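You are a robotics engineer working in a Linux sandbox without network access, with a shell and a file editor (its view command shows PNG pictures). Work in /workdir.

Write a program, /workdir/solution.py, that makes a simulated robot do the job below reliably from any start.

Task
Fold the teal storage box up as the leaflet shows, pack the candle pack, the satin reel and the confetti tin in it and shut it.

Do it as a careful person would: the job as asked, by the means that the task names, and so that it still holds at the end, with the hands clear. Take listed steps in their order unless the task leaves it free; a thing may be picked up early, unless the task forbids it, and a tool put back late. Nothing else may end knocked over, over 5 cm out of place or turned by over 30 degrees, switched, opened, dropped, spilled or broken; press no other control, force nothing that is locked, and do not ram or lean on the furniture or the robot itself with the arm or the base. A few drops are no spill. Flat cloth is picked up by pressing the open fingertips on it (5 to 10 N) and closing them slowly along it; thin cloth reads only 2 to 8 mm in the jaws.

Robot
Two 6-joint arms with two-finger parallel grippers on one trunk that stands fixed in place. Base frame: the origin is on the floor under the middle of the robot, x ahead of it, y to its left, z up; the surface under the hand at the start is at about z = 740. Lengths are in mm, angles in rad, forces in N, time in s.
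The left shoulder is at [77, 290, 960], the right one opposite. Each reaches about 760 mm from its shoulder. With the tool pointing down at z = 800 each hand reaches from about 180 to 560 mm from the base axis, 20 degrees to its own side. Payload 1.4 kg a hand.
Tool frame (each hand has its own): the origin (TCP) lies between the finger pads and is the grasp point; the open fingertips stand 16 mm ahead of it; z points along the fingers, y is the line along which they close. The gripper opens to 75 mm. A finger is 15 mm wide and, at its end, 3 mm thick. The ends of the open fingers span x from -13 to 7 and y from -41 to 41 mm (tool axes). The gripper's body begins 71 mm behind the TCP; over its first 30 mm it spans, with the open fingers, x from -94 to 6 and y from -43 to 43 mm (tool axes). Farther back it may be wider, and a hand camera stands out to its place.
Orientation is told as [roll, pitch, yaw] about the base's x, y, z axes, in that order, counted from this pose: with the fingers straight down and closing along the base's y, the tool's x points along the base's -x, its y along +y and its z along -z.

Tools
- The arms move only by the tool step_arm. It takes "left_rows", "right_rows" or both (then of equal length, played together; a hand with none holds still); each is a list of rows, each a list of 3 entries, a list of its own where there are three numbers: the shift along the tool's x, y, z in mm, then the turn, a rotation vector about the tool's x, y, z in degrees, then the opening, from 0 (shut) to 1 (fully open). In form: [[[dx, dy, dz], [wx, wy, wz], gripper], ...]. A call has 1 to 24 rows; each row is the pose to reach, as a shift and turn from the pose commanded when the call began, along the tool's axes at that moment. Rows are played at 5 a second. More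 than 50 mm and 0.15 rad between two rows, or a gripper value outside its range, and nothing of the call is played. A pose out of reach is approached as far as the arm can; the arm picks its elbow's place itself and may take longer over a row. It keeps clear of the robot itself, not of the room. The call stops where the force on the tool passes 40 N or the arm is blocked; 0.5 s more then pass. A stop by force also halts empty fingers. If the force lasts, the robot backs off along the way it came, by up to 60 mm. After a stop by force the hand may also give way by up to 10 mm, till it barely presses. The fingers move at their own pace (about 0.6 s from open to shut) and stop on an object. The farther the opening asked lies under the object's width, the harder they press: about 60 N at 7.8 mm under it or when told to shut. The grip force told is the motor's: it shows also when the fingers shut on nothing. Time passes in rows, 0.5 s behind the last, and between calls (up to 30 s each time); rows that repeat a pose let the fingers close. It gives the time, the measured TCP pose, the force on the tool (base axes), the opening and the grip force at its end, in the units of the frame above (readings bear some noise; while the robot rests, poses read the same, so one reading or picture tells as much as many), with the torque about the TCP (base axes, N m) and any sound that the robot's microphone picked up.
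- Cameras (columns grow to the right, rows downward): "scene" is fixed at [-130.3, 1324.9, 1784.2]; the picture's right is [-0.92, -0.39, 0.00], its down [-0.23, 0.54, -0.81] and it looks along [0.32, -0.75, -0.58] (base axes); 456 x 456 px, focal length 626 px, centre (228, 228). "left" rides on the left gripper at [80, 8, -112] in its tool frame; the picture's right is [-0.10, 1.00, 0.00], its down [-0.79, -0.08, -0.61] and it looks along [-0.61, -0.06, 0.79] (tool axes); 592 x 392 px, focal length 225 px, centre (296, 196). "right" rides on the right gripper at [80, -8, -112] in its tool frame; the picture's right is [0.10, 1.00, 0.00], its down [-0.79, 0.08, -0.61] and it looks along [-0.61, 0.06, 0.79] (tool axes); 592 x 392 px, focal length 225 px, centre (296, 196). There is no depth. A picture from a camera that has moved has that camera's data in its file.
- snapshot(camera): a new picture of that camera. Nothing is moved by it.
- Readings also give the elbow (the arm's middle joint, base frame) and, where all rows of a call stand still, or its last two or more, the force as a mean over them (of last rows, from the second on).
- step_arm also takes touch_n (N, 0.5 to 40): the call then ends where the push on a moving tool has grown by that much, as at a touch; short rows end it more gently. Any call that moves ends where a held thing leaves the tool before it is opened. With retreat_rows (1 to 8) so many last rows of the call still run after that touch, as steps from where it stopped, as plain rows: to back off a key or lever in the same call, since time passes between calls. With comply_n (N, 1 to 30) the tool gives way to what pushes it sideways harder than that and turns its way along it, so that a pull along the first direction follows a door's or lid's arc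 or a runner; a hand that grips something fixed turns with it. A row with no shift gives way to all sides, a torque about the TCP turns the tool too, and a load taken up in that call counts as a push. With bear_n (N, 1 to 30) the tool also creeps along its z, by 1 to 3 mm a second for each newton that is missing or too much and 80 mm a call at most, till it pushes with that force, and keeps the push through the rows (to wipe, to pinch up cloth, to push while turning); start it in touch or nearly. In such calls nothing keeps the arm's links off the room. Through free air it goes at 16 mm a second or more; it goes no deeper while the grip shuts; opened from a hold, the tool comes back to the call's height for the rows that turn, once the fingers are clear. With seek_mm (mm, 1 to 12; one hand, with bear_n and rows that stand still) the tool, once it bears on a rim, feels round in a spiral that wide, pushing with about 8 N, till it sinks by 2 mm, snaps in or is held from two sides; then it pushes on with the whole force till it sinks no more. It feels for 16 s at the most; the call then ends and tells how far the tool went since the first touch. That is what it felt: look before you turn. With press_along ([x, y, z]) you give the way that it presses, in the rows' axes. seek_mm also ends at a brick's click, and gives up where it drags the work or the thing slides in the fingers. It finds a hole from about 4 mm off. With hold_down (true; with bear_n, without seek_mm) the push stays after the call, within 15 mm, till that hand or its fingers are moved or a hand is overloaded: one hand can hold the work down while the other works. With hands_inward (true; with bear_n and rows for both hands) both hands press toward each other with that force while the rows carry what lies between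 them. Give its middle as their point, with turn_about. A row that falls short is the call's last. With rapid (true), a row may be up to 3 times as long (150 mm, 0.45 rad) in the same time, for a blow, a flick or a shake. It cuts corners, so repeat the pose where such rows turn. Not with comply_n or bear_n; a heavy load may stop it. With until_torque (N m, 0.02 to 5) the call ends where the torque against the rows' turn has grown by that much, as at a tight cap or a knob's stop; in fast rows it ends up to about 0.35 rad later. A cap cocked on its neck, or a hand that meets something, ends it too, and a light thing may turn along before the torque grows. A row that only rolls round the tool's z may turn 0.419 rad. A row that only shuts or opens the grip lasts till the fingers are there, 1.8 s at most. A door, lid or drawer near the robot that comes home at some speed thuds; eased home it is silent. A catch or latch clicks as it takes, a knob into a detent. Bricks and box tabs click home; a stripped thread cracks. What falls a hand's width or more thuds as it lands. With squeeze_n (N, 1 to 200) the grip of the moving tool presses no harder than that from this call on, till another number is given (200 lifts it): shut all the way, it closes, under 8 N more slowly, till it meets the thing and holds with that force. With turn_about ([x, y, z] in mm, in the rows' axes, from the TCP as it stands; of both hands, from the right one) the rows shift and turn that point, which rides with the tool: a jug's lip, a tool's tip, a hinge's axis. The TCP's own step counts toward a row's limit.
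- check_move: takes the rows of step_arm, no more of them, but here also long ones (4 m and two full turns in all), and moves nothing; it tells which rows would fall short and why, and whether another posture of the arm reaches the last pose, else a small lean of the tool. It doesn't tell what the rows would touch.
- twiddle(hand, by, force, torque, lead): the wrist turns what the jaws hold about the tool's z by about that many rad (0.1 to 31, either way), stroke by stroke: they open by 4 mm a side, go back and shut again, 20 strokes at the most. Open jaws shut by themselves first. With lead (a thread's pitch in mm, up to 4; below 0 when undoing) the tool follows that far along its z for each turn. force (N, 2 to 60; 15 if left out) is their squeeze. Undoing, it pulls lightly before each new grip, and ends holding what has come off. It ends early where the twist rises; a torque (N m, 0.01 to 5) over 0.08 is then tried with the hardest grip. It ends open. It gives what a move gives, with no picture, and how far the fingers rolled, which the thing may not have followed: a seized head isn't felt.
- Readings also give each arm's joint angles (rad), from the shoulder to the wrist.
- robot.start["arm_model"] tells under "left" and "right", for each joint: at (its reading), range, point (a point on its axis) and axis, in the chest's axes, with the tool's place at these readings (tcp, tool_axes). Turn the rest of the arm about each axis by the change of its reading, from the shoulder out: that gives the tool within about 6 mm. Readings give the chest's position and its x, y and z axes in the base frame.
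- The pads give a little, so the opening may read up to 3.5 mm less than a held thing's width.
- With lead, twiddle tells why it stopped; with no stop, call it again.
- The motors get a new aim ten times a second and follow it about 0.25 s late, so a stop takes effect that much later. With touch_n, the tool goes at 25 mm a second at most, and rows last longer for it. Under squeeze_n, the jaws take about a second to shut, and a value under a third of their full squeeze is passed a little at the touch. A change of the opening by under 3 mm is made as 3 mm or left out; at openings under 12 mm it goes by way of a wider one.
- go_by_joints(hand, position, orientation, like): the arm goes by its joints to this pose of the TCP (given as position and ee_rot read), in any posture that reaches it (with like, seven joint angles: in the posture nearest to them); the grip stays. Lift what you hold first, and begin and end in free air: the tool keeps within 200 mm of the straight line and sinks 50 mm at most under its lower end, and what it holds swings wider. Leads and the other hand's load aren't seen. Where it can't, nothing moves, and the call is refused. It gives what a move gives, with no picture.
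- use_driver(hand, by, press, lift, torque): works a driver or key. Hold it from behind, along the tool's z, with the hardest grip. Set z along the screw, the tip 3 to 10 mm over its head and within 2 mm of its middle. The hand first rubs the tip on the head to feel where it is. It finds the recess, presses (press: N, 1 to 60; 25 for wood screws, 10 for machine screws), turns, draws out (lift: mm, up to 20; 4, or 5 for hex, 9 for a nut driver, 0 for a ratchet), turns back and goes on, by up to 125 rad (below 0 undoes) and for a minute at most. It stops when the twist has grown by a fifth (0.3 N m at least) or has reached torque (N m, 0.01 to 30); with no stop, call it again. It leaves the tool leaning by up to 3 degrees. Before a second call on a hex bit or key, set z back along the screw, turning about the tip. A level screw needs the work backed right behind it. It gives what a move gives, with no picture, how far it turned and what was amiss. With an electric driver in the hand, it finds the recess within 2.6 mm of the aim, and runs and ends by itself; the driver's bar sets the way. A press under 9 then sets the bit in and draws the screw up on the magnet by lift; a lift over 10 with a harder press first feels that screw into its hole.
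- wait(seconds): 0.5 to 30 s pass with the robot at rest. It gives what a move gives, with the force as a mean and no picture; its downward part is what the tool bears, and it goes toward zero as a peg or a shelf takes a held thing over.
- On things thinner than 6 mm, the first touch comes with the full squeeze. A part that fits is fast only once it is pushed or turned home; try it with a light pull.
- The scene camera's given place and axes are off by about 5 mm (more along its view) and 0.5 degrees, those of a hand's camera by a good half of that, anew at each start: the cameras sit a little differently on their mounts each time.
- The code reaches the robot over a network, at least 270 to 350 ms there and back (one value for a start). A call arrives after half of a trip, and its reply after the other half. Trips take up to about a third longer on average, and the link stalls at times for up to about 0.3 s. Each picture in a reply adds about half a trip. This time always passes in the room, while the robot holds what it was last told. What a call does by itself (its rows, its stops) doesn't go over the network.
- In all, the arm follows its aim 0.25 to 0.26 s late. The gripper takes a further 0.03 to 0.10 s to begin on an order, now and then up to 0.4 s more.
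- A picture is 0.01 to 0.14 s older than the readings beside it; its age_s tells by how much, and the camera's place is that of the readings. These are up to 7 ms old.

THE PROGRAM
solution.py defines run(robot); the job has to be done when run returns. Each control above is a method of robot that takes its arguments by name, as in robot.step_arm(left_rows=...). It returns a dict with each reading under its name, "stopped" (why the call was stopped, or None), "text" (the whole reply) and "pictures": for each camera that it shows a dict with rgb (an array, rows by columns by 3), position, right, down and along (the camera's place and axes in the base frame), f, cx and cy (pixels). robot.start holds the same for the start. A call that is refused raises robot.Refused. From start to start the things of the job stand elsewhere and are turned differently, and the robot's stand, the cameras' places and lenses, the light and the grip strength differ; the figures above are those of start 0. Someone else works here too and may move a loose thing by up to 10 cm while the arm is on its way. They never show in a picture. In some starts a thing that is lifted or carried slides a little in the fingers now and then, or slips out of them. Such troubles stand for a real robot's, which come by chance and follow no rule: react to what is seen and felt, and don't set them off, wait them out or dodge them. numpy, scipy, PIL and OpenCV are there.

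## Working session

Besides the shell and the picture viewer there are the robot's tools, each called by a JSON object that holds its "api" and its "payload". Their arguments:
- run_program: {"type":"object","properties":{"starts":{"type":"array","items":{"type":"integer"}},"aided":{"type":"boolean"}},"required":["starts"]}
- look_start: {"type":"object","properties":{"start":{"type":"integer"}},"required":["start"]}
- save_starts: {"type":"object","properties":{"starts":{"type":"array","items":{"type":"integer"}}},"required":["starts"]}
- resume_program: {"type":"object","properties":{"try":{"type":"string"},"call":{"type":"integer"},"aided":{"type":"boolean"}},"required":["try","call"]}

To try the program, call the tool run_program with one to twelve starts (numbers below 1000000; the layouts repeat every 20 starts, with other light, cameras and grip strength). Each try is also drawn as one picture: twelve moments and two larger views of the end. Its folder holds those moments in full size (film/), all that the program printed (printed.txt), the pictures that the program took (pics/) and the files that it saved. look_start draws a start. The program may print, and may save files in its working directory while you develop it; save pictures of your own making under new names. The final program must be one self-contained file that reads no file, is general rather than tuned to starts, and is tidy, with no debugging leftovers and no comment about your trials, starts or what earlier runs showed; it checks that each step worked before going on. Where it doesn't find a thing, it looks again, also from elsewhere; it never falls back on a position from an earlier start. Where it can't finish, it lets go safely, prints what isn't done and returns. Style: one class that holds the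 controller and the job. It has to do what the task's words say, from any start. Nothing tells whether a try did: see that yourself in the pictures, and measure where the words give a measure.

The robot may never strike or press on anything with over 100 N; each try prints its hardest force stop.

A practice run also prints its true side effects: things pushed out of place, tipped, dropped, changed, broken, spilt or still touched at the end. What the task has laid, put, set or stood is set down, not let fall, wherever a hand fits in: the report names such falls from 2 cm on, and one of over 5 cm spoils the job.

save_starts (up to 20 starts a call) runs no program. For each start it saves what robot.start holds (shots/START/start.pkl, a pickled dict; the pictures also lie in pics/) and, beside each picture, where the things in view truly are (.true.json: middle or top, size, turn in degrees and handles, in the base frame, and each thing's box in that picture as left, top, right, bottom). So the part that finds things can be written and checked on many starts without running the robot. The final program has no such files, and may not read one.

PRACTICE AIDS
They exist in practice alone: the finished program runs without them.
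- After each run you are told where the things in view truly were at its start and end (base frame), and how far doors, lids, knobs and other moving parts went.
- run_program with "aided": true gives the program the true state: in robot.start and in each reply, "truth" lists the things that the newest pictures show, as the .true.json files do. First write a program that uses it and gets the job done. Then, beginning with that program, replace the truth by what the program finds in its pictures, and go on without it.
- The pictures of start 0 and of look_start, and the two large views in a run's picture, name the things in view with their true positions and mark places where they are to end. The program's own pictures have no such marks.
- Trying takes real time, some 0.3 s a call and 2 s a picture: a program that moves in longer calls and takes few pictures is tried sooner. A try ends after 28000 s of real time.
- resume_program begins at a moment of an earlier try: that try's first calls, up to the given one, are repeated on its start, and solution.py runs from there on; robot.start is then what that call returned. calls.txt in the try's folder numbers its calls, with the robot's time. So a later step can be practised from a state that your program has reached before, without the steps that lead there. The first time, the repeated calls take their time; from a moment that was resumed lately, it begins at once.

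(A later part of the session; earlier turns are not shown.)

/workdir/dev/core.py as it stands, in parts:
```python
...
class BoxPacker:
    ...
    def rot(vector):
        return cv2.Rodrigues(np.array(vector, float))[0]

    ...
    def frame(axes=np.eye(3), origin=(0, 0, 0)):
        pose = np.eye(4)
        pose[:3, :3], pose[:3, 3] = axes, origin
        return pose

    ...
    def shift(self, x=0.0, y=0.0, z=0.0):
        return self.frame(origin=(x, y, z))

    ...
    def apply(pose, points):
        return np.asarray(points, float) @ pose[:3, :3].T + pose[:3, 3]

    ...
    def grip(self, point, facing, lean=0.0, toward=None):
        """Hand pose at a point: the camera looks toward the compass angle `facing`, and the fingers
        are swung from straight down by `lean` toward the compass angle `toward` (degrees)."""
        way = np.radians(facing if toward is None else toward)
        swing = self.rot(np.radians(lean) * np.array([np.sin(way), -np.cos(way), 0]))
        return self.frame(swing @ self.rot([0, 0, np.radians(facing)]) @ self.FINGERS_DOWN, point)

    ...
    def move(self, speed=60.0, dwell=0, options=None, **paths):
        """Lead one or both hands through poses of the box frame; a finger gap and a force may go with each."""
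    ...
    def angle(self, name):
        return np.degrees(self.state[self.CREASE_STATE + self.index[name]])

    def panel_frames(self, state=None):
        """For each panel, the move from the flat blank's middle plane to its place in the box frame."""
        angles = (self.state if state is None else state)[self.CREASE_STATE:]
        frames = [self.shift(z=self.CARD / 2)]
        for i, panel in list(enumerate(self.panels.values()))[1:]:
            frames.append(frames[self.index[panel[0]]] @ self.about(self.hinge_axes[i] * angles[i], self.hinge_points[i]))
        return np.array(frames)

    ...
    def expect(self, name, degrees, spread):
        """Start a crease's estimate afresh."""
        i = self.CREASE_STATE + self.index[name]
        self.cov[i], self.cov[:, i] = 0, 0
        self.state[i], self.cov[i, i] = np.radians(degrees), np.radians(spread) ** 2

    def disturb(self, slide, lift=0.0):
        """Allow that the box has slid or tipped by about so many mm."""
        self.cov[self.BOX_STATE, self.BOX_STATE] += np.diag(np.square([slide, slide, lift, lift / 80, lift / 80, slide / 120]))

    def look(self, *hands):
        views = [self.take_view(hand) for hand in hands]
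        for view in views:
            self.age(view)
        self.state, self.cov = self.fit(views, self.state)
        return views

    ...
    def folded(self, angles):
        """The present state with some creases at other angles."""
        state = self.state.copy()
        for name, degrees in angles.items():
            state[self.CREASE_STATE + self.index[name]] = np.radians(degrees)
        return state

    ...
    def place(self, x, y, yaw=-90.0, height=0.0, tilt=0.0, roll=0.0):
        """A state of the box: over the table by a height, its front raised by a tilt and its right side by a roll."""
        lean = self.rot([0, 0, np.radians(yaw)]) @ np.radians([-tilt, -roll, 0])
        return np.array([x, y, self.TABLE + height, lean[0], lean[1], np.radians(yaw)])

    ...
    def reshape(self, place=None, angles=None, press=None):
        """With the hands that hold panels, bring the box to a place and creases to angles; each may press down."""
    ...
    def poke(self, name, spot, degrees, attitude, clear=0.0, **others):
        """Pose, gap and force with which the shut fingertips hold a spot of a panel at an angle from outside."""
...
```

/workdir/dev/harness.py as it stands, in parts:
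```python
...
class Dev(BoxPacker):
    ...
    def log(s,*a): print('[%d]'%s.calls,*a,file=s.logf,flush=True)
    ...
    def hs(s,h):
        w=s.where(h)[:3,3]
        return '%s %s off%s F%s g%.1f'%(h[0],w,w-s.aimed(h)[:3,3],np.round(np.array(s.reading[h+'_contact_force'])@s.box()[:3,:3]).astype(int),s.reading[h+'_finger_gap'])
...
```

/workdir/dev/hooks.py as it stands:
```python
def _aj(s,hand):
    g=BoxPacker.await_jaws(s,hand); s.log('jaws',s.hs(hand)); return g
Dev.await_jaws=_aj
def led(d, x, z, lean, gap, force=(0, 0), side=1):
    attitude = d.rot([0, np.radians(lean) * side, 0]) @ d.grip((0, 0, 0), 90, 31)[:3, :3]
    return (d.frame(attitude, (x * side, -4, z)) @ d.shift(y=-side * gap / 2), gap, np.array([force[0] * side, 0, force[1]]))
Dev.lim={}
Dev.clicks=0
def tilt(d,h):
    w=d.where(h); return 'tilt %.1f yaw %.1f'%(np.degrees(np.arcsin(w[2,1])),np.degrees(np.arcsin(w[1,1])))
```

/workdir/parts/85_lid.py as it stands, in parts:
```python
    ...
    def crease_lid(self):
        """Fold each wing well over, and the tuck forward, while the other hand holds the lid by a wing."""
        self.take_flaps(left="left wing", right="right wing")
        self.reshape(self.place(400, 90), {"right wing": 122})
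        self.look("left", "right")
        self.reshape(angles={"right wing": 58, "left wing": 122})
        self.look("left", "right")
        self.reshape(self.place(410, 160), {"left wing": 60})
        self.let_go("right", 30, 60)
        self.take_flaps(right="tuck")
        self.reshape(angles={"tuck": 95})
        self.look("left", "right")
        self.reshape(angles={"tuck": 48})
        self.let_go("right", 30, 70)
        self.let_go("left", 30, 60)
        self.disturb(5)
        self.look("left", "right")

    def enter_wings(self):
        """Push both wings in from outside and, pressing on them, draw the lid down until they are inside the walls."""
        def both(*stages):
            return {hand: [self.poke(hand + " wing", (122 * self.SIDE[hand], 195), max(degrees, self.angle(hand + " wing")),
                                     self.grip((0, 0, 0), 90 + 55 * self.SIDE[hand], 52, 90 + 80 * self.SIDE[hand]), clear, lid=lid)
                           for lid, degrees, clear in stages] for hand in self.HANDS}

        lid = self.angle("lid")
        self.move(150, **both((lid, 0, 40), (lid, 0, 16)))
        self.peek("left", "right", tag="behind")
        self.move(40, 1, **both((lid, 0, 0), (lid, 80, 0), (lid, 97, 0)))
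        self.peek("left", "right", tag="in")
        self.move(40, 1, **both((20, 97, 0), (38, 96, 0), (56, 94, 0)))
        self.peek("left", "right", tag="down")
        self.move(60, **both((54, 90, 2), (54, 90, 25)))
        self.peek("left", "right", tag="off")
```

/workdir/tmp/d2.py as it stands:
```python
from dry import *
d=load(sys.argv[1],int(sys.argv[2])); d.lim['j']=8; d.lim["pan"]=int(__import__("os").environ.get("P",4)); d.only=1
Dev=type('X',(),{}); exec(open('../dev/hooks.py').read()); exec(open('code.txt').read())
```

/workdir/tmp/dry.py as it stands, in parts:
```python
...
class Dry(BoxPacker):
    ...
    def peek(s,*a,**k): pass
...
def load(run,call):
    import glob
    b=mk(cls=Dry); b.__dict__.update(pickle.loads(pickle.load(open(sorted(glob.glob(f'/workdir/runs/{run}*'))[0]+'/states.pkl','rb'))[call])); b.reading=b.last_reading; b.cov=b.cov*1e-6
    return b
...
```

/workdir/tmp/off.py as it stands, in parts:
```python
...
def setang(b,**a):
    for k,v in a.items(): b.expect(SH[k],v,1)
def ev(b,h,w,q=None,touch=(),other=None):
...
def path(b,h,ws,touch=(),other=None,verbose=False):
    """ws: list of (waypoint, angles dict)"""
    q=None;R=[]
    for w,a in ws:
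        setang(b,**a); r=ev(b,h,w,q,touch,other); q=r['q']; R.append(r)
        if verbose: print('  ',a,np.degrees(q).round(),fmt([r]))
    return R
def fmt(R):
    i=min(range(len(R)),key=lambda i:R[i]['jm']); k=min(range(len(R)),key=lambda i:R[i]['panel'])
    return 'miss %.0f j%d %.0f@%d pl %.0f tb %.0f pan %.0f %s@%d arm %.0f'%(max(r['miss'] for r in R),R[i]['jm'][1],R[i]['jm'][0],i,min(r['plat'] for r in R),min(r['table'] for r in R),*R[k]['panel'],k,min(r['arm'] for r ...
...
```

```bash
cd /workdir && python3 - <<'E'
s=open('/workdir/parts/85_lid.py').read()
old=s[s.index("    def enter_wings"):]
new='''    def enter_wings(self):
        """On each side, push the wing in with one finger and tip the lid with the other until the wings are inside the walls."""
        def astride(hand, lid, degrees, gap, clear=0.0):
            side, name = self.SIDE[hand], hand + " wing"
            attitude = self.rot([np.radians(0.8 * lid), 0, 0]) @ self.grip((0, 0, 0), 90 + 98 * side, 60)[:3, :3]
            tip = self.poke(name, (119 * side, 192), max(degrees, self.angle(name)), attitude, lid=lid)[0]
            return self.shift(clear * side) @ tip @ self.shift(y=-side * gap / 2), gap

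        def both(*stages):
            return {hand: [astride(hand, *stage) for stage in stages] for hand in self.HANDS}

        lid = self.angle("lid")
        self.move(150, **both((lid, 0, 50, 45), (lid, 0, 50, 22)))
        self.look("left", "right")
        self.move(40, 1, **both((lid, 0, 50), (lid, 80, 50), (lid, 100, 50), (lid, 108, 37)))
        self.peek("left", "right", tag="in")
        self.move(40, 1, **both((20, 108, 37), (38, 108, 37), (54, 108, 37)))
        self.peek("left", "right", tag="down")
        self.move(40, **both((54, 90, 39), (54, 90, 39, 8), (54, 90, 50, 40)))
        self.peek("left", "right", tag="off")
'''
s=s.replace(old,new).replace('''self.reshape(angles={"tuck": 48})''','''self.reshape(self.place(410, 50), {"tuck": 48})''')
open('/workdir/parts/85_lid.py','w').write(s)
E
P=-8 N=40 ./D 'd.reshape(d.place(410, 50), {"tuck": 48}); d.let_go("right", 30, 70); d.let_go("left", 30, 60); d.disturb(5); d.look("left", "right"); d.enter_wings(); d.pause("left",10); d.peek("left","scene")' 065 349
```

```text
let_go:move(80, **{hand: [(pose, g r j5 6@3 pl 171 tb 108 pan 10 Rw/fing@0 arm 134
enter_wings:move(150, **both((lid, 0, 5 l j6 6@5 pl 110 tb 107 pan 54 Lw/fing@6 arm 236
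enter_wings:move(150, **both((lid, 0, 5 r j5 7@0 pl 197 tb 101 pan 54 Rw/fing@6 arm 236
```

{"api": "resume_program", "payload": {"try": "065_start0", "call": 349, "aided": true}}

```text
start 0: the program ran to its end; ended at 574 s after 20 calls; force stops 0; side effects: none; picture: runs/066_start0/film.png
truly, at the start (base frame, mm): teal storage box middle [388.0, 138.0, 741.0], turned -102.0 degrees; candle pack middle [543.0, -152.0, 753.0], turned -80.0 degrees; teal storage box inside top [392.0, 137.0, 743.0], turned -102.0 degrees; satin reel middle [448.0, -162.0, 754.0], turned -93.0 degrees; confetti tin middle [369.0, -172.0, 754.0], turned -73.0 degrees; parts tray middle [463.0, -161.0, 745.0], turned -83.0 degrees; teal storage box front wall middle [303.0, 156.0, 741.0], turned to 0.0 degrees (shut 90.0, open 0.0); teal storage box right inner wall middle [347.0, -49.0, 741.0], turned to 0.0 degrees (shut 90.0, open 0.0); teal storage box right front ear middle [280.0, 44.0, 741.0], turned to -0.0 degrees (shut 90.0, open 0.0); teal storage box right wall top middle [354.0, -17.0, 741.0], turned to 0.0 degrees (shut 90.0, open 0.0); teal storage box right outer wall middle [361.0, 16.0, 741.0], turned to -0.0 degrees (shut 90.0, open 0.0); teal storage box left front ear middle [329.0, 268.0, 741.0], turned to -0.0 degrees (shut 90.0, open 0.0); teal storage box right back ear middle [447.0, 7.0, 741.0], turned to 0.0 degrees (shut 90.0, open 0.0); teal storage box back wall middle [473.0, 119.0, 741.0], turned to -0.0 degrees (shut 90.0, open 0.0); teal storage box left outer wall middle [414.0, 259.0, 741.0], turned to -0.0 degrees (shut 90.0, open 0.0); teal storage box left wall top middle [421.0, 292.0, 741.0], turned to 0.0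 degrees (shut 90.0, open 0.0)
truly, at the end (base frame, mm): teal storage box middle [391.0, 49.0, 741.0], turned -91.0 degrees; teal storage box left lid wing middle [409.0, 137.0, 847.0], turned to 72.9 degrees (shut 90.0, open 0.0); teal storage box right lid wing middle [405.0, -40.0, 847.0], turned to 73.5 degrees (shut 90.0, open 0.0); teal storage box right wall top middle [389.0, -41.0, 803.0], turned to 80.5 degrees (shut 90.0, open 0.0); teal storage box left wall top middle [393.0, 139.0, 803.0], turned to 81.4 degrees (shut 90.0, open 0.0); teal storage box right outer wall middle [389.0, -44.0, 772.0], turned to 89.6 degrees (shut 90.0, open 0.0); teal storage box right inner wall middle [389.0, -37.0, 774.0], turned to 98.7 degrees (shut 90.0, open 0.0); teal storage box left outer wall middle [393.0, 143.0, 772.0], turned to 89.6 degrees (shut 90.0, open 0.0); teal storage box left inner wall middle [393.0, 136.0, 774.0], turned to 97.8 degrees (shut 90.0, open 0.0); teal storage box right front ear middle [357.0, -40.0, 771.0], turned to 89.5 degrees (shut 90.0, open 0.0); teal storage box left front ear middle [362.0, 140.0, 771.0], turned to 89.5 degrees (shut 90.0, open 0.0); teal storage box lid middle [427.0, 48.0, 854.0], turned to 19.0 degrees (shut 90.0, open 0.0); teal storage box tuck flap middle [384.0, 49.0, 916.0], turned to 46.9 degrees (shut 90.0, open 0.0); parts tray middle [463.0, -161.0, 745.0], turned -83.0 degrees; teal storage box front wall middle [335.0, 50.0, 772.0], turned to 89.5 degrees (shut 90.0, open 0.0); box leaflet middle [800.0, 132.0, 873.0], turned -86.0 degrees
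truly, parts that move: teal storage box front wall turns from 90 (shut) to 0 (open) degrees: 0 at the start, 0 to 89.5 on the way, 89.5 at the end; teal storage box right inner wall turns from 90 (shut) to 0 (open) degrees: 0 at the start, 0 to 98.8 on the way, 98.7 at the end; teal storage box right front ear turns from 90 (shut) to 0 (open) degrees: -0 at the start, -0 to 89.5 on the way, 89.5 at the end; teal storage box right wall top turns from 90 (shut) to 0 (open) degrees: 0 at the start, 0 to 80.5 on the way, 80.5 at the end; teal storage box right outer wall turns from 90 (shut) to 0 (open) degrees: -0 at the start, -0 to 89.6 on the way, 89.6 at the end; teal storage box left front ear turns from 90 (shut) to 0 (open) degrees: -0 at the start, -0 to 89.5 on the way, 89.5 at the end; teal storage box right back ear turns from 90 (shut) to 0 (open) degrees: 0 at the start, 0 to 0 on the way, 0 at the end; teal storage box back wall turns from 90 (shut) to 0 (open) degrees: -0 at the start, -0 to 91.3 on the way, 91.3 at the end
```

```bash
cd /workdir && ./L2
```

```text
/workdir/runs/066_start0
[354] l233/309 r116/151 box 411,51,741 y-90 t0 B=89 F=89 Lw=58 Rw=60 tuck=48 |T box 407,49,741 y-91 t0 F=89 Lw=59 Rw=61 tuck=46
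[357] l144/181 r150/207 box 410,52,741 y-90 t0 B=89 F=89 Lw=58 Rw=60 tuck=48 |T box 407,49,741 y-91 t0 Lw=59 Rw=61 tuck=46
[360] in box 408,49,742 y-90 t0 Lw=104 Rw=103 lid=1 tuck=46 | l [-76.3  40.  132.8] off[-4.1  0.6 -4.4] F[-3  5  0] g37.2 | r [ 77.4  41.6 133.6] off[ 5.2  2.2 -3.5] F[1 5 0] g37.2
[363] down box 402,49,741 y-91 t0 B=91 F=89 Lw=108 Rw=109 lid=41 tuck=46 | l [-73.5  -4.1  96.6] off[-1.1  6.9  6.6] F[-2  4  1] g37.2 | r [72.7 -3.5 98. ] off[0.3 7.5 8. ] F[2 0 5] g37.2
[366] off box 391,49,741 y-91 t0 Lw=72 Rw=73 lid=19 tuck=46 | l [-111.   -10.    91.5] off[ 0.5 -1.2 -0.2] F[ 0  1 -2] g50.6 | r [111.1  -9.8  89.3] off[ 0.7 -1.2 -2.6] F[-1  1 -3] g50.6
[369]  box 391,49,741 y-91 t0 F=89 Lw=72 Rw=73 lid=19 tuck=46 | l [-111.1   -9.7   91.7] off[ 0.4 -0.9 -0. ] F[ 1  0 -2] g50.6
[369] end 572.4 cpu 2
```

```bash
cd /workdir && python3 - <<'E'
s=open('/workdir/parts/85_lid.py').read()
old=s[s.index("    def enter_wings"):]
new='''    def enter_wings(self):
        """On each side, push the wing in with one finger and tip the lid with the other until the wings are inside the walls."""
        def astride(hand, lid, degrees, gap, press=0.0, clear=0.0):
            side, name = self.SIDE[hand], hand + " wing"
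            attitude = self.rot([np.radians(0.75 * lid), 0, 0]) @ self.grip((0, 0, 0), 90 + 98 * side, 58)[:3, :3]
            tip = self.poke(name, ((82 + min(gap, 37)) * side, 196), max(degrees, self.angle(name)), attitude, lid=lid)[0]
            return self.shift(clear * side) @ tip @ self.shift(y=-side * gap / 2), gap, press * np.array([0, -0.3, -1])

        def both(*stages):
            return {hand: [astride(hand, *stage) for stage in stages] for hand in self.HANDS}

        lid = self.angle("lid")
        self.move(150, **both((lid, 0, 50, 0, 35), (lid, 0, 50, 0, 20)))
        self.look("left", "right")
        self.move(40, 1, **both((lid, 0, 50), (lid, 80, 50), (lid, 100, 50), (lid, 108, 37)))
        self.move(40, 3, **both((20, 108, 37, 2), (40, 108, 36, 3), (55, 108, 32, 4), (68, 108, 30, 5)))
        self.peek("left", "right", tag="down")
        self.move(40, **both((68, 88, 31, 3), (68, 88, 31, 2, 8)))
        self.peek("left", "right", tag="half")
        self.move(80, **both((60, 88, 50, 0, 40)))
        self.peek("left", "right", tag="off")

    def tuck_in(self):
        """With the left hand behind the box, fold the tuck under and lead it down inside the front wall."""
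        def at(lid, degrees, clear=0.0):
            return self.poke("tuck", (-20, 261), degrees, self.grip((0, 0, 0), 160, 42, 135), clear, lid=lid)

        fence, lid, start = self.grip((-35, 62, 38), 10, 38, -30), self.angle("lid"), self.angle("tuck")
        self.move(150, left=[(self.shift(-90, 30, 45) @ fence, 0), self.shift(0, 22) @ fence],
                  right=[(self.shift(130, 0, 10) @ at(lid, start, 20)[0], 0), at(lid, start, 16)])
        self.look("left", "right")
        self.move(40, left=fence, right=at(lid, start))
        for stage in ((50, 60), (53, 85), (53, 110), (61, 110), (69, 108)):
            pose, gap, force = at(*stage)
            self.move(40, left=(fence, 0, force * (0, -1, 0)), right=(pose, gap, force))
            self.peek("left", "right", tag=str(stage))
'''
s=s.replace(old,new)
open('/workdir/parts/85_lid.py','w').write(s)
E
P=-8 N=40 ./D 'd.enter_wings(); d.disturb(12); d.look("left","right"); d.tuck_in(); d.peek("scene")' 066 354
```

```text
enter_wings:move(150, **both((lid, 0, 5 r j5 8@0 pl 197 tb 103 pan 54 Rw/fing@6 arm 233
Traceback (most recent call last):
  File "/workdir/tmp/d2.py", line 3, in <module>
    Dev=type('X',(),{}); exec(open('../dev/hooks.py').read()); exec(open('code.txt').read())
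                                                               ~~~~^^^^^^^^^^^^^^^^^^^^^^^^^
  File "<string>", line 1, in <module>
  File "/workdir/dev/core.py", line 1093, in tuck_in
    self.move(150, left=[(self.shift(-90, 30, 45) @ fence, 0), self.shift(0, 22) @ fence],
    ~~~~~~~~~^^^^^^^^^^^^^^^^^^^^^^^^^^^^^^^^^^^^^^^^^^^^^^^^^^^^^^^^^^^^^^^^^^^^^^^^^^^^^
  File "/workdir/dev/core.py", line 258, in move
    raise RuntimeError(f"the {hand} hand cannot reach {pose[:3, 3].round()}")
RuntimeError: the left hand cannot reach [-125.   92.   83.]
```

{"api": "resume_program", "payload": {"try": "066_start0", "call": 354, "aided": true}}

```text
start 0: the program ran to its end; ended at 573 s after 15 calls; force stops 0; side effects: none; picture: runs/067_start0/film.png
truly, at the start (base frame, mm): teal storage box middle [388.0, 138.0, 741.0], turned -102.0 degrees; candle pack middle [543.0, -152.0, 753.0], turned -80.0 degrees; teal storage box inside top [392.0, 137.0, 743.0], turned -102.0 degrees; satin reel middle [448.0, -162.0, 754.0], turned -93.0 degrees; confetti tin middle [369.0, -172.0, 754.0], turned -73.0 degrees; parts tray middle [463.0, -161.0, 745.0], turned -83.0 degrees; teal storage box front wall middle [303.0, 156.0, 741.0], turned to 0.0 degrees (shut 90.0, open 0.0); teal storage box right inner wall middle [347.0, -49.0, 741.0], turned to 0.0 degrees (shut 90.0, open 0.0); teal storage box right front ear middle [280.0, 44.0, 741.0], turned to -0.0 degrees (shut 90.0, open 0.0); teal storage box right wall top middle [354.0, -17.0, 741.0], turned to 0.0 degrees (shut 90.0, open 0.0); teal storage box right outer wall middle [361.0, 16.0, 741.0], turned to -0.0 degrees (shut 90.0, open 0.0); teal storage box left front ear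 middle [329.0, 268.0, 741.0], turned to -0.0 degrees (shut 90.0, open 0.0); teal storage box right back ear middle [447.0, 7.0, 741.0], turned to 0.0 degrees (shut 90.0, open 0.0); teal storage box back wall middle [473.0, 119.0, 741.0], turned to -0.0 degrees (shut 90.0, open 0.0); teal storage box left outer wall middle [414.0, 259.0, 741.0], turned to -0.0 degrees (shut 90.0, open 0.0); teal storage box left wall top middle [421.0, 292.0, 741.0], turned to 0.0 degrees (shut 90.0, open 0.0)
truly, at the end (base frame, mm): teal storage box middle [403.0, 48.0, 741.0], turned -90.0 degrees; teal storage box right lid wing middle [402.0, -35.0, 822.0], turned to 87.9 degrees (shut 90.0, open 0.0); teal storage box left lid wing middle [402.0, 130.0, 822.0], turned to 87.9 degrees (shut 90.0, open 0.0); teal storage box right wall top middle [403.0, -43.0, 803.0], turned to 83.4 degrees (shut 90.0, open 0.0); teal storage box left wall top middle [403.0, 138.0, 803.0], turned to 85.6 degrees (shut 90.0, open 0.0); teal storage box right outer wall middle [403.0, -46.0, 772.0], turned to 89.6 degrees (shut 90.0, open 0.0); teal storage box left outer wall middle [403.0, 141.0, 772.0], turned to 89.6 degrees (shut 90.0, open 0.0); teal storage box lid middle [417.0, 48.0, 838.0], turned to 47.8 degrees (shut 90.0, open 0.0); teal storage box tuck flap middle [349.0, 48.0, 871.0], turned to 46.8 degrees (shut 90.0, open 0.0); teal storage box front wall middle [346.0, 48.0, 772.0], turned to 89.5 degrees (shut 90.0, open 0.0); parts tray middle [463.0, -161.0, 745.0], turned -83.0 degrees; box leaflet middle [800.0, 132.0, 873.0], turned -86.0 degrees; dusting rag middle [779.0, -235.0, 752.0], its own corners [[701.0, -207.0, 745.0], [701.0, -272.0, 741.0], [839.0, -344.0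, 741.0], [894.0, -219.0, 742.0]], 32% lying open
truly, parts that move: teal storage box front wall turns from 90 (shut) to 0 (open) degrees: 0 at the start, 0 to 89.5 on the way, 89.5 at the end; teal storage box right inner wall turns from 90 (shut) to 0 (open) degrees: 0 at the start, 0 to 98.8 on the way, 95.9 at the end; teal storage box right front ear turns from 90 (shut) to 0 (open) degrees: -0 at the start, -0 to 90.1 on the way, 90.1 at the end; teal storage box right wall top turns from 90 (shut) to 0 (open) degrees: 0 at the start, 0 to 83.4 on the way, 83.4 at the end; teal storage box right outer wall turns from 90 (shut) to 0 (open) degrees: -0 at the start, -0 to 90.4 on the way, 89.6 at the end; teal storage box left front ear turns from 90 (shut) to 0 (open) degrees: -0 at the start, -0 to 90.1 on the way, 90.1 at the end; teal storage box right back ear turns from 90 (shut) to 0 (open) degrees: 0 at the start, 0 to 89.5 on the way, 89.5 at the end; teal storage box back wall turns from 90 (shut) to 0 (open) degrees: -0 at the start, -0 to 91.3 on the way, 91.3 at the end
```

```bash
cd /workdir && ./L2
```

```text
/workdir/runs/067_start0
[357] l141/193 r147/197 box 409,52,741 y-90 t0 B=89 F=89 Lw=58 Rw=60 tuck=48 |T box 407,49,741 y-91 t0 Lw=59 Rw=61 tuck=46
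[361] down box 401,49,741 y-90 t0 B=91 F=89 Lw=114 Rw=114 lid=69 tuck=46 | l [-76.4 -27.2  74.1] off[-1.  -9.8 -2.4] F[-5 -5 13] g28.4 | r [ 77.2 -25.5  76. ] off[ 1.9 -8.2 -0.5] F[ 5 -3 13] g28.4
[364] half box 404,49,741 y-89 t0 B=91 F=89 Lw=110 Rw=113 lid=67 tuck=46 | l [-78.2 -22.7  76.8] off[ 1.7 -3.5  3.1] F[2 0 0] g30.8 | r [ 76.9 -19.6  78.1] off[-2.6 -0.4  4.3] F[-2  1  1] g31.5
[367] off box 403,48,741 y-90 t0 F=89 Lw=87 Rw=87 lid=47 tuck=46 | l [-109.8  -14.5   84.7] off[ 0.8 -0.9 -1. ] F[ 3 -2 -3] g50.4 | r [109.5 -13.4  84.7] off[ 1.1 -0.1 -1.4] F[-1  0 -4] g50.6
[369] l67/106 r80/114 box 408,50,741 y-89 t0 B=91 F=90 Lw=88 Rw=88 lid=48 tuck=47 |T box 403,48,741 y-90 t0 F=89 Lw=87 Rw=87 lid=47 tuck=46
[369] d.enter_wings(); d.disturb(12); d.look("left","right"); d.tuck_in(); d.peek("scene") / self.move(150, left=[(self.shift(-90, 30, 45) @ fence, 0), self.shift(0, 22) @ fence], / right=[(self.shift(130, 0, 10) @ at(lid, start, 
[369] end 570.4 cpu 2
```

```bash
cd /workdir && sed -i 's/self.grip((-35, 62, 38), 10, 38, -30)/self.grip((-30, 62, 42), 15, 32, -15)/; s/self.shift(-90, 30, 45) @ fence, 0), self.shift(0, 22) @ fence/self.shift(-105, 20, 45) @ fence, 0), self.shift(0, 16) @ fence/' parts/85_lid.py; P=4 N=40 ./D 'd.tuck_in(); d.peek("scene")' 067 369
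```

```text
tuck_in:move(40, left=(fence, 0, fo r j3 61@2 pl 94 tb 129 pan 2 tuck/fing@2 arm 75
tuck_in:move(40, left=(fence, 0, fo r j3 62@0 pl 97 tb 121 pan -1 tuck/fing@0 arm 43
tuck_in:move(40, left=(fence, 0, fo r j3 62@1 pl 96 tb 107 pan -1 tuck/fing@0 arm 43
tuck_in:move(40, left=(fence, 0, fo r j3 61@1 pl 91 tb 92 pan -1 tuck/fing@0 arm 43
```

{"api": "resume_program", "payload": {"try": "067_start0", "call": 369, "aided": true}}

```text
start 0: the program ran to its end; ended at 593 s after 20 calls; force stops 0; side effects: box back is still touched; box flap is still touched; picture: runs/068_start0/film.png
truly, at the start (base frame, mm): teal storage box middle [388.0, 138.0, 741.0], turned -102.0 degrees; candle pack middle [543.0, -152.0, 753.0], turned -80.0 degrees; teal storage box inside top [392.0, 137.0, 743.0], turned -102.0 degrees; satin reel middle [448.0, -162.0, 754.0], turned -93.0 degrees; confetti tin middle [369.0, -172.0, 754.0], turned -73.0 degrees; parts tray middle [463.0, -161.0, 745.0], turned -83.0 degrees; teal storage box front wall middle [303.0, 156.0, 741.0], turned to 0.0 degrees (shut 90.0, open 0.0); teal storage box right inner wall middle [347.0, -49.0, 741.0], turned to 0.0 degrees (shut 90.0, open 0.0); teal storage box right front ear middle [280.0, 44.0, 741.0], turned to -0.0 degrees (shut 90.0, open 0.0); teal storage box right wall top middle [354.0, -17.0, 741.0], turned to 0.0 degrees (shut 90.0, open 0.0); teal storage box right outer wall middle [361.0, 16.0, 741.0], turned to -0.0 degrees (shut 90.0, open 0.0); teal storage box left front ear middle [329.0, 268.0, 741.0], turned to -0.0 degrees (shut 90.0, open 0.0); teal storage box right back ear middle [447.0, 7.0, 741.0], turned to 0.0 degrees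 (shut 90.0, open 0.0); teal storage box back wall middle [473.0, 119.0, 741.0], turned to -0.0 degrees (shut 90.0, open 0.0); teal storage box left outer wall middle [414.0, 259.0, 741.0], turned to -0.0 degrees (shut 90.0, open 0.0); teal storage box left wall top middle [421.0, 292.0, 741.0], turned to 0.0 degrees (shut 90.0, open 0.0)
truly, at the end (base frame, mm): teal storage box middle [392.0, 44.0, 741.0], turned -85.0 degrees; candle pack middle [389.0, 76.0, 752.0], turned -84.0 degrees; teal storage box inside top [396.0, 44.0, 743.0], turned -85.0 degrees; satin reel middle [370.0, 11.0, 753.0], turned -89.0 degrees; confetti tin middle [420.0, 16.0, 753.0], turned -67.0 degrees; teal storage box tuck flap middle [381.0, 43.0, 864.0], turned to 139.2 degrees (shut 90.0, open 0.0); teal storage box back wall middle [448.0, 49.0, 772.0], turned to 90.8 degrees (shut 90.0, open 0.0); teal storage box lid middle [415.0, 46.0, 847.0], turned to 35.5 degrees (shut 90.0, open 0.0); teal storage box left lid wing middle [390.0, 127.0, 834.0], turned to 86.5 degrees (shut 90.0, open 0.0); teal storage box front wall middle [336.0, 39.0, 772.0], turned to 89.5 degrees (shut 90.0, open 0.0); teal storage box left wall top middle [384.0, 134.0, 803.0], turned to 85.6 degrees (shut 90.0, open 0.0); teal storage box left inner wall middle [385.0, 130.0, 773.0], turned to 93.7 degrees (shut 90.0, open 0.0); teal storage box left outer wall middle [384.0, 137.0, 772.0], turned to 89.5 degrees (shut 90.0, open 0.0); teal storage box right lid wing middle [404.0, -39.0, 834.0], turned to 86.6 degrees (shut 90.0, open 0.0); teal storage box right inner wall middle [400.0, -42.0, 773.0], turned to 95.9 degrees (shut 90.0, open 0.0); parts tray middle [463.0, -161.0, 745.0],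 turned -83.0 degrees
truly, parts that move: teal storage box front wall turns from 90 (shut) to 0 (open) degrees: 0 at the start, 0 to 89.5 on the way, 89.5 at the end; teal storage box right inner wall turns from 90 (shut) to 0 (open) degrees: 0 at the start, 0 to 98.7 on the way, 95.9 at the end; teal storage box right front ear turns from 90 (shut) to 0 (open) degrees: -0 at the start, -0 to -0 on the way, -0 at the end; teal storage box right wall top turns from 90 (shut) to 0 (open) degrees: 0 at the start, 0 to 83.4 on the way, 83.4 at the end; teal storage box right outer wall turns from 90 (shut) to 0 (open) degrees: -0 at the start, -0 to 90.4 on the way, 89.6 at the end; teal storage box left front ear turns from 90 (shut) to 0 (open) degrees: -0 at the start, -0 to -0 on the way, -0 at the end; teal storage box right back ear turns from 90 (shut) to 0 (open) degrees: 0 at the start, 0 to 0 on the way, 0 at the end; teal storage box back wall turns from 90 (shut) to 0 (open) degrees: -0 at the start, -0 to 91.3 on the way, 90.8 at the end
```

```bash
cd /workdir && ./L2
```

```text
/workdir/runs/068_start0
[372] l117/134 r155/168 box 407,50,741 y-90 t0 B=91 F=89 Lw=88 Rw=88 lid=48 tuck=47 |T box 403,48,741 y-90 t0 B=91 F=89 Lw=87 lid=47 tuck=46
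[376] (50, 60) box 403,47,741 y-90 t0 B=91 F=89 Lw=88 Rw=88 lid=53 tuck=63 | l [-29.9  59.7  39.6] off[ 0.1 -2.3 -2.4] F[ 0  0 -1] g0.0 | r [-12.8 -67.5 115.1] off[ 7.2 -4.7 -9.5] F[ 1 -1  3] g0.0
[379] (53, 85) box 403,47,741 y-90 t0 B=91 F=89 Lw=88 Rw=88 lid=57 tuck=83 | l [-30.1  58.   39.8] off[-0.1 -4.  -2.2] F[-1  1  0] g0.0 | r [-11.6 -60.5  97.5] off[ 8.3 -1.5 -7. ] F[ 0 -3  3] g0.0
[382] (53, 110) box 402,47,742 y-89 t0 B=91 F=89 Lw=87 Rw=87 lid=42 tuck=118 | l [-29.8  56.2  40. ] off[ 0.2 -5.8 -2. ] F[0 4 0] g0.0 | r [-17.8 -38.   99. ] off[2.1 8.  3.1] F[ 1 -4  1] g0.0
[385] (61, 110) box 393,44,744 y-85 t3 B=91 F=89 Lw=86 Rw=86 lid=35 tuck=131 | l [-29.5  55.4  40.5] off[ 0.5 -6.6 -1.5] F[1 7 0] g0.0 | r [-20.2 -30.8  95.7] off[-0.2 19.4 13.9] F[-1 -2  3] g0.0
[388] (69, 108) box 392,44,741 y-85 t0 B=90 F=89 Lw=86 Rw=86 lid=35 tuck=139 | l [-30.6  44.9  40.6] off[ -0.6 -17.1  -1.4] F[ 2  6 -2] g0.0 | r [-21.2 -28.4  86.9] off[-1.2 24.6 19.5] F[ 1 -2  4] g0.0
[389]  box 392,44,741 y-85 t0 B=90 F=89 Lw=86 Rw=86 lid=35 tuck=139 | 
[389] end 590.9 cpu 2
```

```bash
cd /workdir && python3 - <<'E'
s=open('/workdir/parts/85_lid.py').read()
old=s[s.index("    def tuck_in"):]
new='''    def tuck_in(self):
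        """With the left hand behind the box, pinch lid and tuck together and lead the tuck down inside the front wall."""
        def astride(lid, degrees, above=0.0):
            frames = self.panel_frames(self.folded({"lid": lid, "tuck": degrees}))
            front = self.apply(frames[self.index["tuck"]], (8, 264, -self.CARD / 2))
            rear = self.apply(frames[self.index["lid"]], (8, 188, -self.CARD / 2 - max(0, 110 - degrees) / 5))
            gap, tilt = min(np.linalg.norm(rear - front), self.FULL_GAP), np.arctan2(*(rear - front)[:0:-1])
            attitude = self.rot([tilt, 0, 0]) @ self.grip((0, 0, 0), 180, 30)[:3, :3]
            force = self.poke("tuck", (8, 264), degrees, attitude, above, lid=lid)[2] * (degrees - start) / (110 - start)
            return self.frame(attitude, front + (0, 0, 2 + above)) @ self.shift(y=-gap / 2), gap, force * (0, 0.6, 1)

        fence, lid, start = self.grip((0, 62, 42), 40, 40, -15), self.angle("lid"), self.angle("tuck")
        self.move(150, left=[(self.shift(-125, 15, 45) @ fence, 0), self.shift(0, 16) @ fence],
                  right=[(self.shift(110) @ astride(lid, start, 35)[0], 75), astride(lid, start, 30)])
        self.look("left", "right")
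        self.move(40, left=fence, right=astride(lid, start))
        for stage in ((48, 60), (50, 85), (51, 110), (61, 110), (72, 110)):
            pose, gap, force = astride(*stage)
            self.move(40, left=(fence, 0, force * (0, -1, 0)), right=(pose, gap, force))
            self.peek("left", "right", tag=str(stage))
        self.move(50, left=self.shift(0, 14) @ fence, right=astride(66, 85, 12))
        self.peek("left", "right", tag="off")
'''
s=s.replace(old,new)
open('/workdir/parts/85_lid.py','w').write(s)
E
sed -i 's/d.only=1/d.only=1; d.lim["arm"]=30/' tmp/d2.py; P=-4 N=40 ./D 'd.tuck_in(); d.peek("scene")' 067 369
```

```text
(no output)
```

{"api": "resume_program", "payload": {"try": "067_start0", "call": 369, "aided": true}}

```text
start 0: the program ran to its end; ended at 596 s after 23 calls; force stops 0; side effects: box flap is still touched; picture: runs/069_start0/film.png
truly, at the start (base frame, mm): teal storage box middle [388.0, 138.0, 741.0], turned -102.0 degrees; candle pack middle [543.0, -152.0, 753.0], turned -80.0 degrees; teal storage box inside top [392.0, 137.0, 743.0], turned -102.0 degrees; satin reel middle [448.0, -162.0, 754.0], turned -93.0 degrees; confetti tin middle [369.0, -172.0, 754.0], turned -73.0 degrees; parts tray middle [463.0, -161.0, 745.0], turned -83.0 degrees; teal storage box front wall middle [303.0, 156.0, 741.0], turned to 0.0 degrees (shut 90.0, open 0.0); teal storage box right inner wall middle [347.0, -49.0, 741.0], turned to 0.0 degrees (shut 90.0, open 0.0); teal storage box right front ear middle [280.0, 44.0, 741.0], turned to -0.0 degrees (shut 90.0, open 0.0); teal storage box right wall top middle [354.0, -17.0, 741.0], turned to 0.0 degrees (shut 90.0, open 0.0); teal storage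 box right outer wall middle [361.0, 16.0, 741.0], turned to -0.0 degrees (shut 90.0, open 0.0); teal storage box left front ear middle [329.0, 268.0, 741.0], turned to -0.0 degrees (shut 90.0, open 0.0); teal storage box right back ear middle [447.0, 7.0, 741.0], turned to 0.0 degrees (shut 90.0, open 0.0); teal storage box back wall middle [473.0, 119.0, 741.0], turned to -0.0 degrees (shut 90.0, open 0.0); teal storage box left outer wall middle [414.0, 259.0, 741.0], turned to -0.0 degrees (shut 90.0, open 0.0); teal storage box left wall top middle [421.0, 292.0, 741.0], turned to 0.0 degrees (shut 90.0, open 0.0)
truly, at the end (base frame, mm): teal storage box middle [412.0, 47.0, 741.0], turned -90.0 degrees; candle pack middle [411.0, 80.0, 752.0], turned -89.0 degrees; satin reel middle [387.0, 17.0, 753.0], turned -94.0 degrees; teal storage box back wall middle [468.0, 48.0, 772.0], turned to 91.2 degrees (shut 90.0, open 0.0); teal storage box tuck flap middle [341.0, 47.0, 824.0], turned to 53.3 degrees (shut 90.0, open 0.0); teal storage box lid middle [415.0, 47.0, 821.0], turned to 69.3 degrees (shut 90.0, open 0.0); teal storage box front wall middle [356.0, 47.0, 772.0], turned to 90.9 degrees (shut 90.0, open 0.0); teal storage box right lid wing middle [408.0, -35.0, 800.0], turned to 88.5 degrees (shut 90.0, open 0.0); teal storage box right wall top middle [413.0, -43.0, 803.0], turned to 83.4 degrees (shut 90.0, open 0.0); teal storage box left lid wing middle [407.0, 130.0, 800.0], turned to 88.5 degrees (shut 90.0, open 0.0); teal storage box left inner wall middle [411.0, 134.0, 773.0], turned to 93.6 degrees (shut 90.0, open 0.0); teal storage box left wall top middle [411.0, 137.0, 803.0], turned to 85.7 degrees (shut 90.0, open 0.0); teal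 storage box right front ear middle [382.0, -43.0, 770.0], turned to 89.5 degrees (shut 90.0, open 0.0); teal storage box left outer wall middle [411.0, 141.0, 772.0], turned to 89.6 degrees (shut 90.0, open 0.0); teal storage box right inner wall middle [413.0, -39.0, 773.0], turned to 95.9 degrees (shut 90.0, open 0.0); parts tray middle [463.0, -161.0, 745.0], turned -83.0 degrees
truly, parts that move: teal storage box front wall turns from 90 (shut) to 0 (open) degrees: 0 at the start, 0 to 91.3 on the way, 90.9 at the end; teal storage box right inner wall turns from 90 (shut) to 0 (open) degrees: 0 at the start, 0 to 95.9 on the way, 95.9 at the end; teal storage box right front ear turns from 90 (shut) to 0 (open) degrees: -0 at the start, -0 to 89.5 on the way, 89.5 at the end; teal storage box right wall top turns from 90 (shut) to 0 (open) degrees: 0 at the start, 0 to 83.4 on the way, 83.4 at the end; teal storage box right outer wall turns from 90 (shut) to 0 (open) degrees: -0 at the start, -0 to 89.6 on the way, 89.6 at the end; teal storage box left front ear turns from 90 (shut) to 0 (open) degrees: -0 at the start, -0 to -0 on the way, -0 at the end; teal storage box right back ear turns from 90 (shut) to 0 (open) degrees: 0 at the start, 0 to 0 on the way, 0 at the end; teal storage box back wall turns from 90 (shut) to 0 (open) degrees: -0 at the start, -0 to 91.3 on the way, 91.2 at the end
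```

```bash
cd /workdir && ./L2
```

```text
/workdir/runs/069_start0
[372] l72/77 r120/135 box 407,50,741 y-89 t0 B=91 F=89 Lw=88 Rw=88 lid=48 tuck=47 |T box 403,48,741 y-90 t0 B=91 F=89 Lw=87 Rw=87 lid=47 tuck=46
[376] (48, 60) box 403,47,741 y-90 t0 B=91 F=89 Lw=88 Rw=88 lid=52 tuck=54 | l [-0.1 61.9 38.1] off[-0.1 -0.1 -3.9] F[ 1  6 -1] g0.0 | r [  8.3 -29.9 119.2] off[ 0.3 -3.6 -3.6] F[-4  5  1] g73.5
[379] (50, 85) box 403,47,741 y-90 t0 B=91 F=89 Lw=88 Rw=88 lid=58 tuck=67 | l [-0.3 60.8 38.5] off[-0.3 -1.2 -3.5] F[ 1  8 -2] g0.0 | r [  9.4 -33.2 106.2] off[ 1.4 -7.1 -5. ] F[-4  5  1] g60.9
[382] (51, 110) box 403,47,741 y-90 t0 B=91 F=89 Lw=88 Rw=88 lid=62 tuck=83 | l [-0.5 60.2 38.8] off[-0.5 -1.8 -3.2] F[ 1 11 -2] g0.0 | r [ 10.  -31.5  99.5] off[ 2.  -9.6 -4.1] F[ 0 -5  1] g46.4
[385] (61, 110) box 403,47,741 y-90 t0 B=91 F=89 Lw=88 Rw=88 lid=71 tuck=86 | l [-0.6 60.1 38.6] off[-0.6 -1.9 -3.4] F[ 0  9 -1] g0.0 | r [  9.6 -34.7  85.3] off[ 1.6 -7.3 -4.5] F[-2 -1  3] g46.4
[388] (72, 110) box 406,48,741 y-90 t0 B=91 F=91 Lw=88 Rw=88 lid=78 tuck=85 | l [-0.2 62.3 38.1] off[-0.2  0.3 -3.9] F[ 0  6 -1] g0.0 | r [  7.3 -36.7  75.5] off[-0.7 -6.1  2. ] F[ 4 -6  6] g46.4
[391] off box 412,47,741 y-90 t0 B=91 F=91 Lw=88 Rw=88 lid=69 tuck=53 | l [ 0.6 76.3 42.2] off[0.6 0.3 0.2] F[-2 -6  1] g0.0 | r [  7.  -34.9  99.6] off[-1.   1.   0.8] F[-2  2 -2] g60.9
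[392]  box 412,47,741 y-90 t0 B=91 F=90 Lw=88 Rw=88 lid=69 tuck=53 | 
[392] end 594.7 cpu 2
```

```bash
cd /workdir && python3 - <<'E'
s=open('/workdir/parts/85_lid.py').read()
s=s.replace("force * (0, 0.6, 1)","force * (0, 1, 0)").replace("(degrees - start) / (110 - start)","min(1, (degrees - start) / 50)")
old=s[s.index("        for stage in ((48, 60)"):]
new='''        def lead(*stages):
            right = [astride(*stage) for stage in stages]
            self.move(40, 1, left=[(fence, 0, -0.7 * force) for _, _, force in right], right=right)

        lead((47, 60), (46, 85), (46, 116))
        self.log(self.hs("right"))
        self.expect("lid", 48, 6)
        self.expect("tuck", 112, 10)
        self.disturb(3)
        self.look("left", "right")
        lead((57, 116), (69, 115))
        self.log(self.hs("right"))
        self.expect("lid", 68, 6)
        self.expect("tuck", 112, 10)
        self.disturb(3)
        self.look("left", "right")
        self.move(50, left=self.shift(0, 14) @ fence, right=astride(66, 90, 12))
        self.peek("left", "right", tag="off")
'''
s=s.replace(old,new)
open('/workdir/parts/85_lid.py','w').write(s)
E
P=-4 N=40 ./D 'd.tuck_in(); d.peek("scene")' 067 369
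```

```text
lead:move(40, 1, left=[(fence, 0 l j4 29@3 pl 218 tb 67 pan 12 lid/fing@0 arm 18
lead:move(40, 1, left=[(fence, 0 r j4 37@0 pl 173 tb 138 pan 4 tuck/fing@3 arm 18
lead:move(40, 1, left=[(fence, 0 l j4 29@1 pl 218 tb 67 pan 13 lid/fing@0 arm 22
lead:move(40, 1, left=[(fence, 0 r j3 55@3 pl 118 tb 89 pan -1 lid/fing@3 arm 22
```

{"api": "resume_program", "payload": {"try": "067_start0", "call": 369, "aided": true}}

```text
start 0: the program ran to its end; ended at 591 s after 14 calls; force stops 0; side effects: box flap is still touched; picture: runs/070_start0/film.png
truly, at the start (base frame, mm): teal storage box middle [388.0, 138.0, 741.0], turned -102.0 degrees; candle pack middle [543.0, -152.0, 753.0], turned -80.0 degrees; teal storage box inside top [392.0, 137.0, 743.0], turned -102.0 degrees; satin reel middle [448.0, -162.0, 754.0], turned -93.0 degrees; confetti tin middle [369.0, -172.0, 754.0], turned -73.0 degrees; parts tray middle [463.0, -161.0, 745.0], turned -83.0 degrees; teal storage box front wall middle [303.0, 156.0, 741.0], turned to 0.0 degrees (shut 90.0, open 0.0); teal storage box right inner wall middle [347.0, -49.0, 741.0], turned to 0.0 degrees (shut 90.0, open 0.0); teal storage box right front ear middle [280.0, 44.0, 741.0], turned to -0.0 degrees (shut 90.0, open 0.0); teal storage box right wall top middle [354.0, -17.0, 741.0], turned to 0.0 degrees (shut 90.0, open 0.0); teal storage box right outer wall middle [361.0, 16.0, 741.0], turned to -0.0 degrees (shut 90.0, open 0.0); teal storage box left front ear middle [329.0, 268.0, 741.0], turned to -0.0 degrees (shut 90.0, open 0.0); teal storage box right back ear middle [447.0, 7.0, 741.0], turned to 0.0 degrees (shut 90.0, open 0.0); teal storage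 box back wall middle [473.0, 119.0, 741.0], turned to -0.0 degrees (shut 90.0, open 0.0); teal storage box left outer wall middle [414.0, 259.0, 741.0], turned to -0.0 degrees (shut 90.0, open 0.0); teal storage box left wall top middle [421.0, 292.0, 741.0], turned to 0.0 degrees (shut 90.0, open 0.0)
truly, at the end (base frame, mm): teal storage box middle [416.0, 45.0, 741.0], turned -88.0 degrees; candle pack middle [415.0, 77.0, 752.0], turned -88.0 degrees; satin reel middle [392.0, 14.0, 753.0], turned -93.0 degrees; teal storage box back wall middle [472.0, 46.0, 772.0], turned to 90.5 degrees (shut 90.0, open 0.0); teal storage box tuck flap middle [344.0, 43.0, 818.0], turned to 50.5 degrees (shut 90.0, open 0.0); teal storage box lid middle [419.0, 45.0, 818.0], turned to 73.3 degrees (shut 90.0, open 0.0); teal storage box front wall middle [359.0, 43.0, 772.0], turned to 89.5 degrees (shut 90.0, open 0.0); teal storage box right lid wing middle [414.0, -38.0, 796.0], turned to 88.6 degrees (shut 90.0, open 0.0); teal storage box right wall top middle [418.0, -45.0, 803.0], turned to 83.4 degrees (shut 90.0, open 0.0); teal storage box left lid wing middle [410.0, 127.0, 796.0], turned to 88.6 degrees (shut 90.0, open 0.0); teal storage box left inner wall middle [413.0, 131.0, 773.0], turned to 93.7 degrees (shut 90.0, open 0.0); teal storage box left wall top middle [413.0, 135.0, 803.0], turned to 85.7 degrees (shut 90.0, open 0.0); teal storage box right front ear middle [387.0, -46.0, 771.0], turned to 89.5 degrees (shut 90.0, open 0.0); teal storage box left outer wall middle [413.0, 138.0, 772.0], turned to 89.6 degrees (shut 90.0, open 0.0); teal storage box right inner wall middle [418.0, -42.0, 773.0], turned to 95.9 degrees (shut 90.0, open 0.0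); parts tray middle [463.0, -161.0, 745.0], turned -83.0 degrees
truly, parts that move: teal storage box front wall turns from 90 (shut) to 0 (open) degrees: 0 at the start, 0 to 89.5 on the way, 89.5 at the end; teal storage box right inner wall turns from 90 (shut) to 0 (open) degrees: 0 at the start, 0 to 95.9 on the way, 95.9 at the end; teal storage box right front ear turns from 90 (shut) to 0 (open) degrees: -0 at the start, -0 to 89.5 on the way, 89.5 at the end; teal storage box right wall top turns from 90 (shut) to 0 (open) degrees: 0 at the start, 0 to 83.4 on the way, 83.4 at the end; teal storage box right outer wall turns from 90 (shut) to 0 (open) degrees: -0 at the start, -0 to 89.6 on the way, 89.6 at the end; teal storage box left front ear turns from 90 (shut) to 0 (open) degrees: -0 at the start, -0 to -0 on the way, -0 at the end; teal storage box right back ear turns from 90 (shut) to 0 (open) degrees: 0 at the start, 0 to 0 on the way, 0 at the end; teal storage box back wall turns from 90 (shut) to 0 (open) degrees: -0 at the start, -0 to 91.3 on the way, 90.5 at the end
```

```bash
cd /workdir && ./L2
```

```text
/workdir/runs/070_start0
[372] l75/82 r119/139 box 407,50,741 y-89 t0 B=91 F=89 Lw=88 Rw=88 lid=48 tuck=47 |T box 403,48,741 y-90 t0 B=91 F=89 Lw=87 Rw=87 lid=47 tuck=46
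[374] r [  4.  -16.8 123.4] off[-4.  -0.6 13.8] F[ 0 -2  5] g42.9
[376] l95/103 r17/95 box 408,48,741 y-90 t0 B=91 F=89 Lw=88 Rw=88 lid=58 tuck=112 |T box 404,48,742 y-90 t1 B=90 F=89 Lw=88 Rw=88 lid=61 tuck=56
[377] r [  1.8 -28.1  86. ] off[-6.2  0.3  7.9] F[ 0 -6  5] g42.9
[379] l88/117 r47/94 box 417,47,741 y-90 t0 B=91 F=89 Lw=88 Rw=88 lid=81 tuck=112 |T box 413,48,741 y-90 t0 B=90 F=89 Lw=88 Rw=88 lid=84 tuck=55
[382] off box 416,45,741 y-88 t0 B=90 F=89 Lw=88 Rw=88 lid=73 tuck=50 | l [-0.9 75.9 41.1] off[-0.9 -0.1 -0.9] F[2 6 0] g0.0 | r [  7.1 -34.1  97.9] off[-0.9  0.4  0.1] F[ 4 -4 -1] g58.5
[383]  box 416,45,741 y-88 t0 B=90 F=89 Lw=88 Rw=88 lid=73 tuck=50 | 
[383] end 589.5 cpu 2
```

```bash
cd /workdir && cat > tmp/s2.py <<'E'
from dry import *
import itertools
d=load('062',327)
keep=d.state.copy()
def on(n,h,x,y,L): return d.panel_frames()[d.index[n]]@d.frame(d.rot([-np.pi/2,0,0]),(x*d.SIDE[h],y,0))@d.grip((0,0,0),90+90*d.SIDE[h],L)
for bx,by,yaw,L in itertools.product((400,430),(90,160),(-90,),(90,100)):
    d.state=keep.copy(); d.state[48:54]=d.place(bx,by,yaw); ws=[]
    for a,b in ((0,60),(0,0),(35,0),(70,0),(100,0),(128,0),(100,0),(64,60)):
        setang(d,tuck=a); ws.append(((on('tuck','right',55,256,L)@d.shift(z=-b),3+b/2),{'tuck':a}))
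    print(bx,by,yaw,L,fmt(path(d,'right',ws,['tuck'])))
for (bx,by),L,r in itertools.product(((410,50),(410,90),(410,140)),(60,70,78),(170,)):
    d.state=keep.copy(); d.state[48:54]=d.place(bx,by,-90); setang(d,tuck=66)
    R={h:[] for h in d.HANDS}; q={h:None for h in d.HANDS}
    for a,b,k in ((0,0,50),(0,0,0),(0,60,0),(0,90,0),(0,110,0),(30,95,0),(60,80,0),(90,68,0),(110,56,0),(55,56,50)):
        setang(d,Lw=a,Rw=b); o=None
        for h in d.HANDS: o=ev(d,h,(on(h+' wing',h,117,r,L)@d.shift(z=-k),3),q[h],[h+' wing'],o); q[h]=o['q']; R[h].append(o)
    print(bx,by,L,fmt(R['left'])[:-6],'|',fmt(R['right']))
E
cd tmp && time python3 s2.py
```

```text
400 90 -90 90 miss 47 j6 2@5 pl 120 tb 64 pan -1 Rw/fing@5 arm 99
400 90 -90 100 miss 136 j6 2@5 pl 155 tb 6 pan -1 Rw/fing@5 arm 99
400 160 -90 90 miss 47 j6 2@5 pl 124 tb 64 pan -1 Rw/fing@5 arm 99
400 160 -90 100 miss 94 j6 2@5 pl 157 tb 46 pan -1 Rw/fing@5 arm 99
430 90 -90 90 miss 47 j6 2@5 pl 148 tb 64 pan -1 Rw/fing@5 arm 99
430 90 -90 100 miss 134 j6 2@5 pl 184 tb 8 pan -1 Rw/fing@5 arm 99
430 160 -90 90 miss 47 j6 2@5 pl 152 tb 64 pan -1 Rw/fing@5 arm 99
430 160 -90 100 miss 99 j6 2@5 pl 186 tb 52 pan -1 Rw/fing@5 arm 99
410 50 60 miss 0 j6 16@0 pl 83 tb 84 pan -0 tuck/fing@8  | miss 0 j3 30@9 pl 83 tb 83 pan -0 tuck/fing@4 arm 67
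410 50 70 miss 0 j6 3@0 pl 81 tb 57 pan 9 tuck/fing@8  | miss 0 j5 19@0 pl 81 tb 55 pan 9 tuck/fing@4 arm 73
410 50 78 miss 85 j6 2@0 pl 73 tb 36 pan 18 tuck/fing@8  | miss 0 j5 11@0 pl 77 tb 34 pan 18 Rw/fing@2 arm 84
410 90 60 miss 0 j6 6@0 pl 83 tb 84 pan -0 tuck/fing@8  | miss 0 j5 30@4 pl 84 tb 82 pan -0 tuck/fing@4 arm 75
410 90 70 miss 53 j6 2@0 pl 81 tb 57 pan 9 tuck/fing@8  | miss 0 j5 20@4 pl 82 tb 55 pan 9 tuck/fing@4 arm 81
410 90 78 miss 110 j6 2@0 pl 71 tb 29 pan 18 tuck/fing@8  | miss 0 j5 13@4 pl 79 tb 34 pan 18 Rw/fing@2 arm 91
410 140 60 miss 38 j6 2@0 pl 84 tb 84 pan -0 tuck/fing@8  | miss 0 j5 29@4 pl 85 tb 82 pan -0 tuck/fing@4 arm 83
410 140 70 miss 101 j6 2@0 pl 81 tb 56 pan 9 tuck/fing@8  | miss 0 j5 19@4 pl 83 tb 55 pan 9 tuck/fing@4 arm 90
410 140 78 miss 155 j6 2@0 pl 68 tb 18 pan 18 tuck/fing@8  | miss 0 j5 11@4 pl 81 tb 33 pan 18 Rw/fing@2 arm 98
real	0m2.931s
user	0m2.775s
sys	0m0.239s
```

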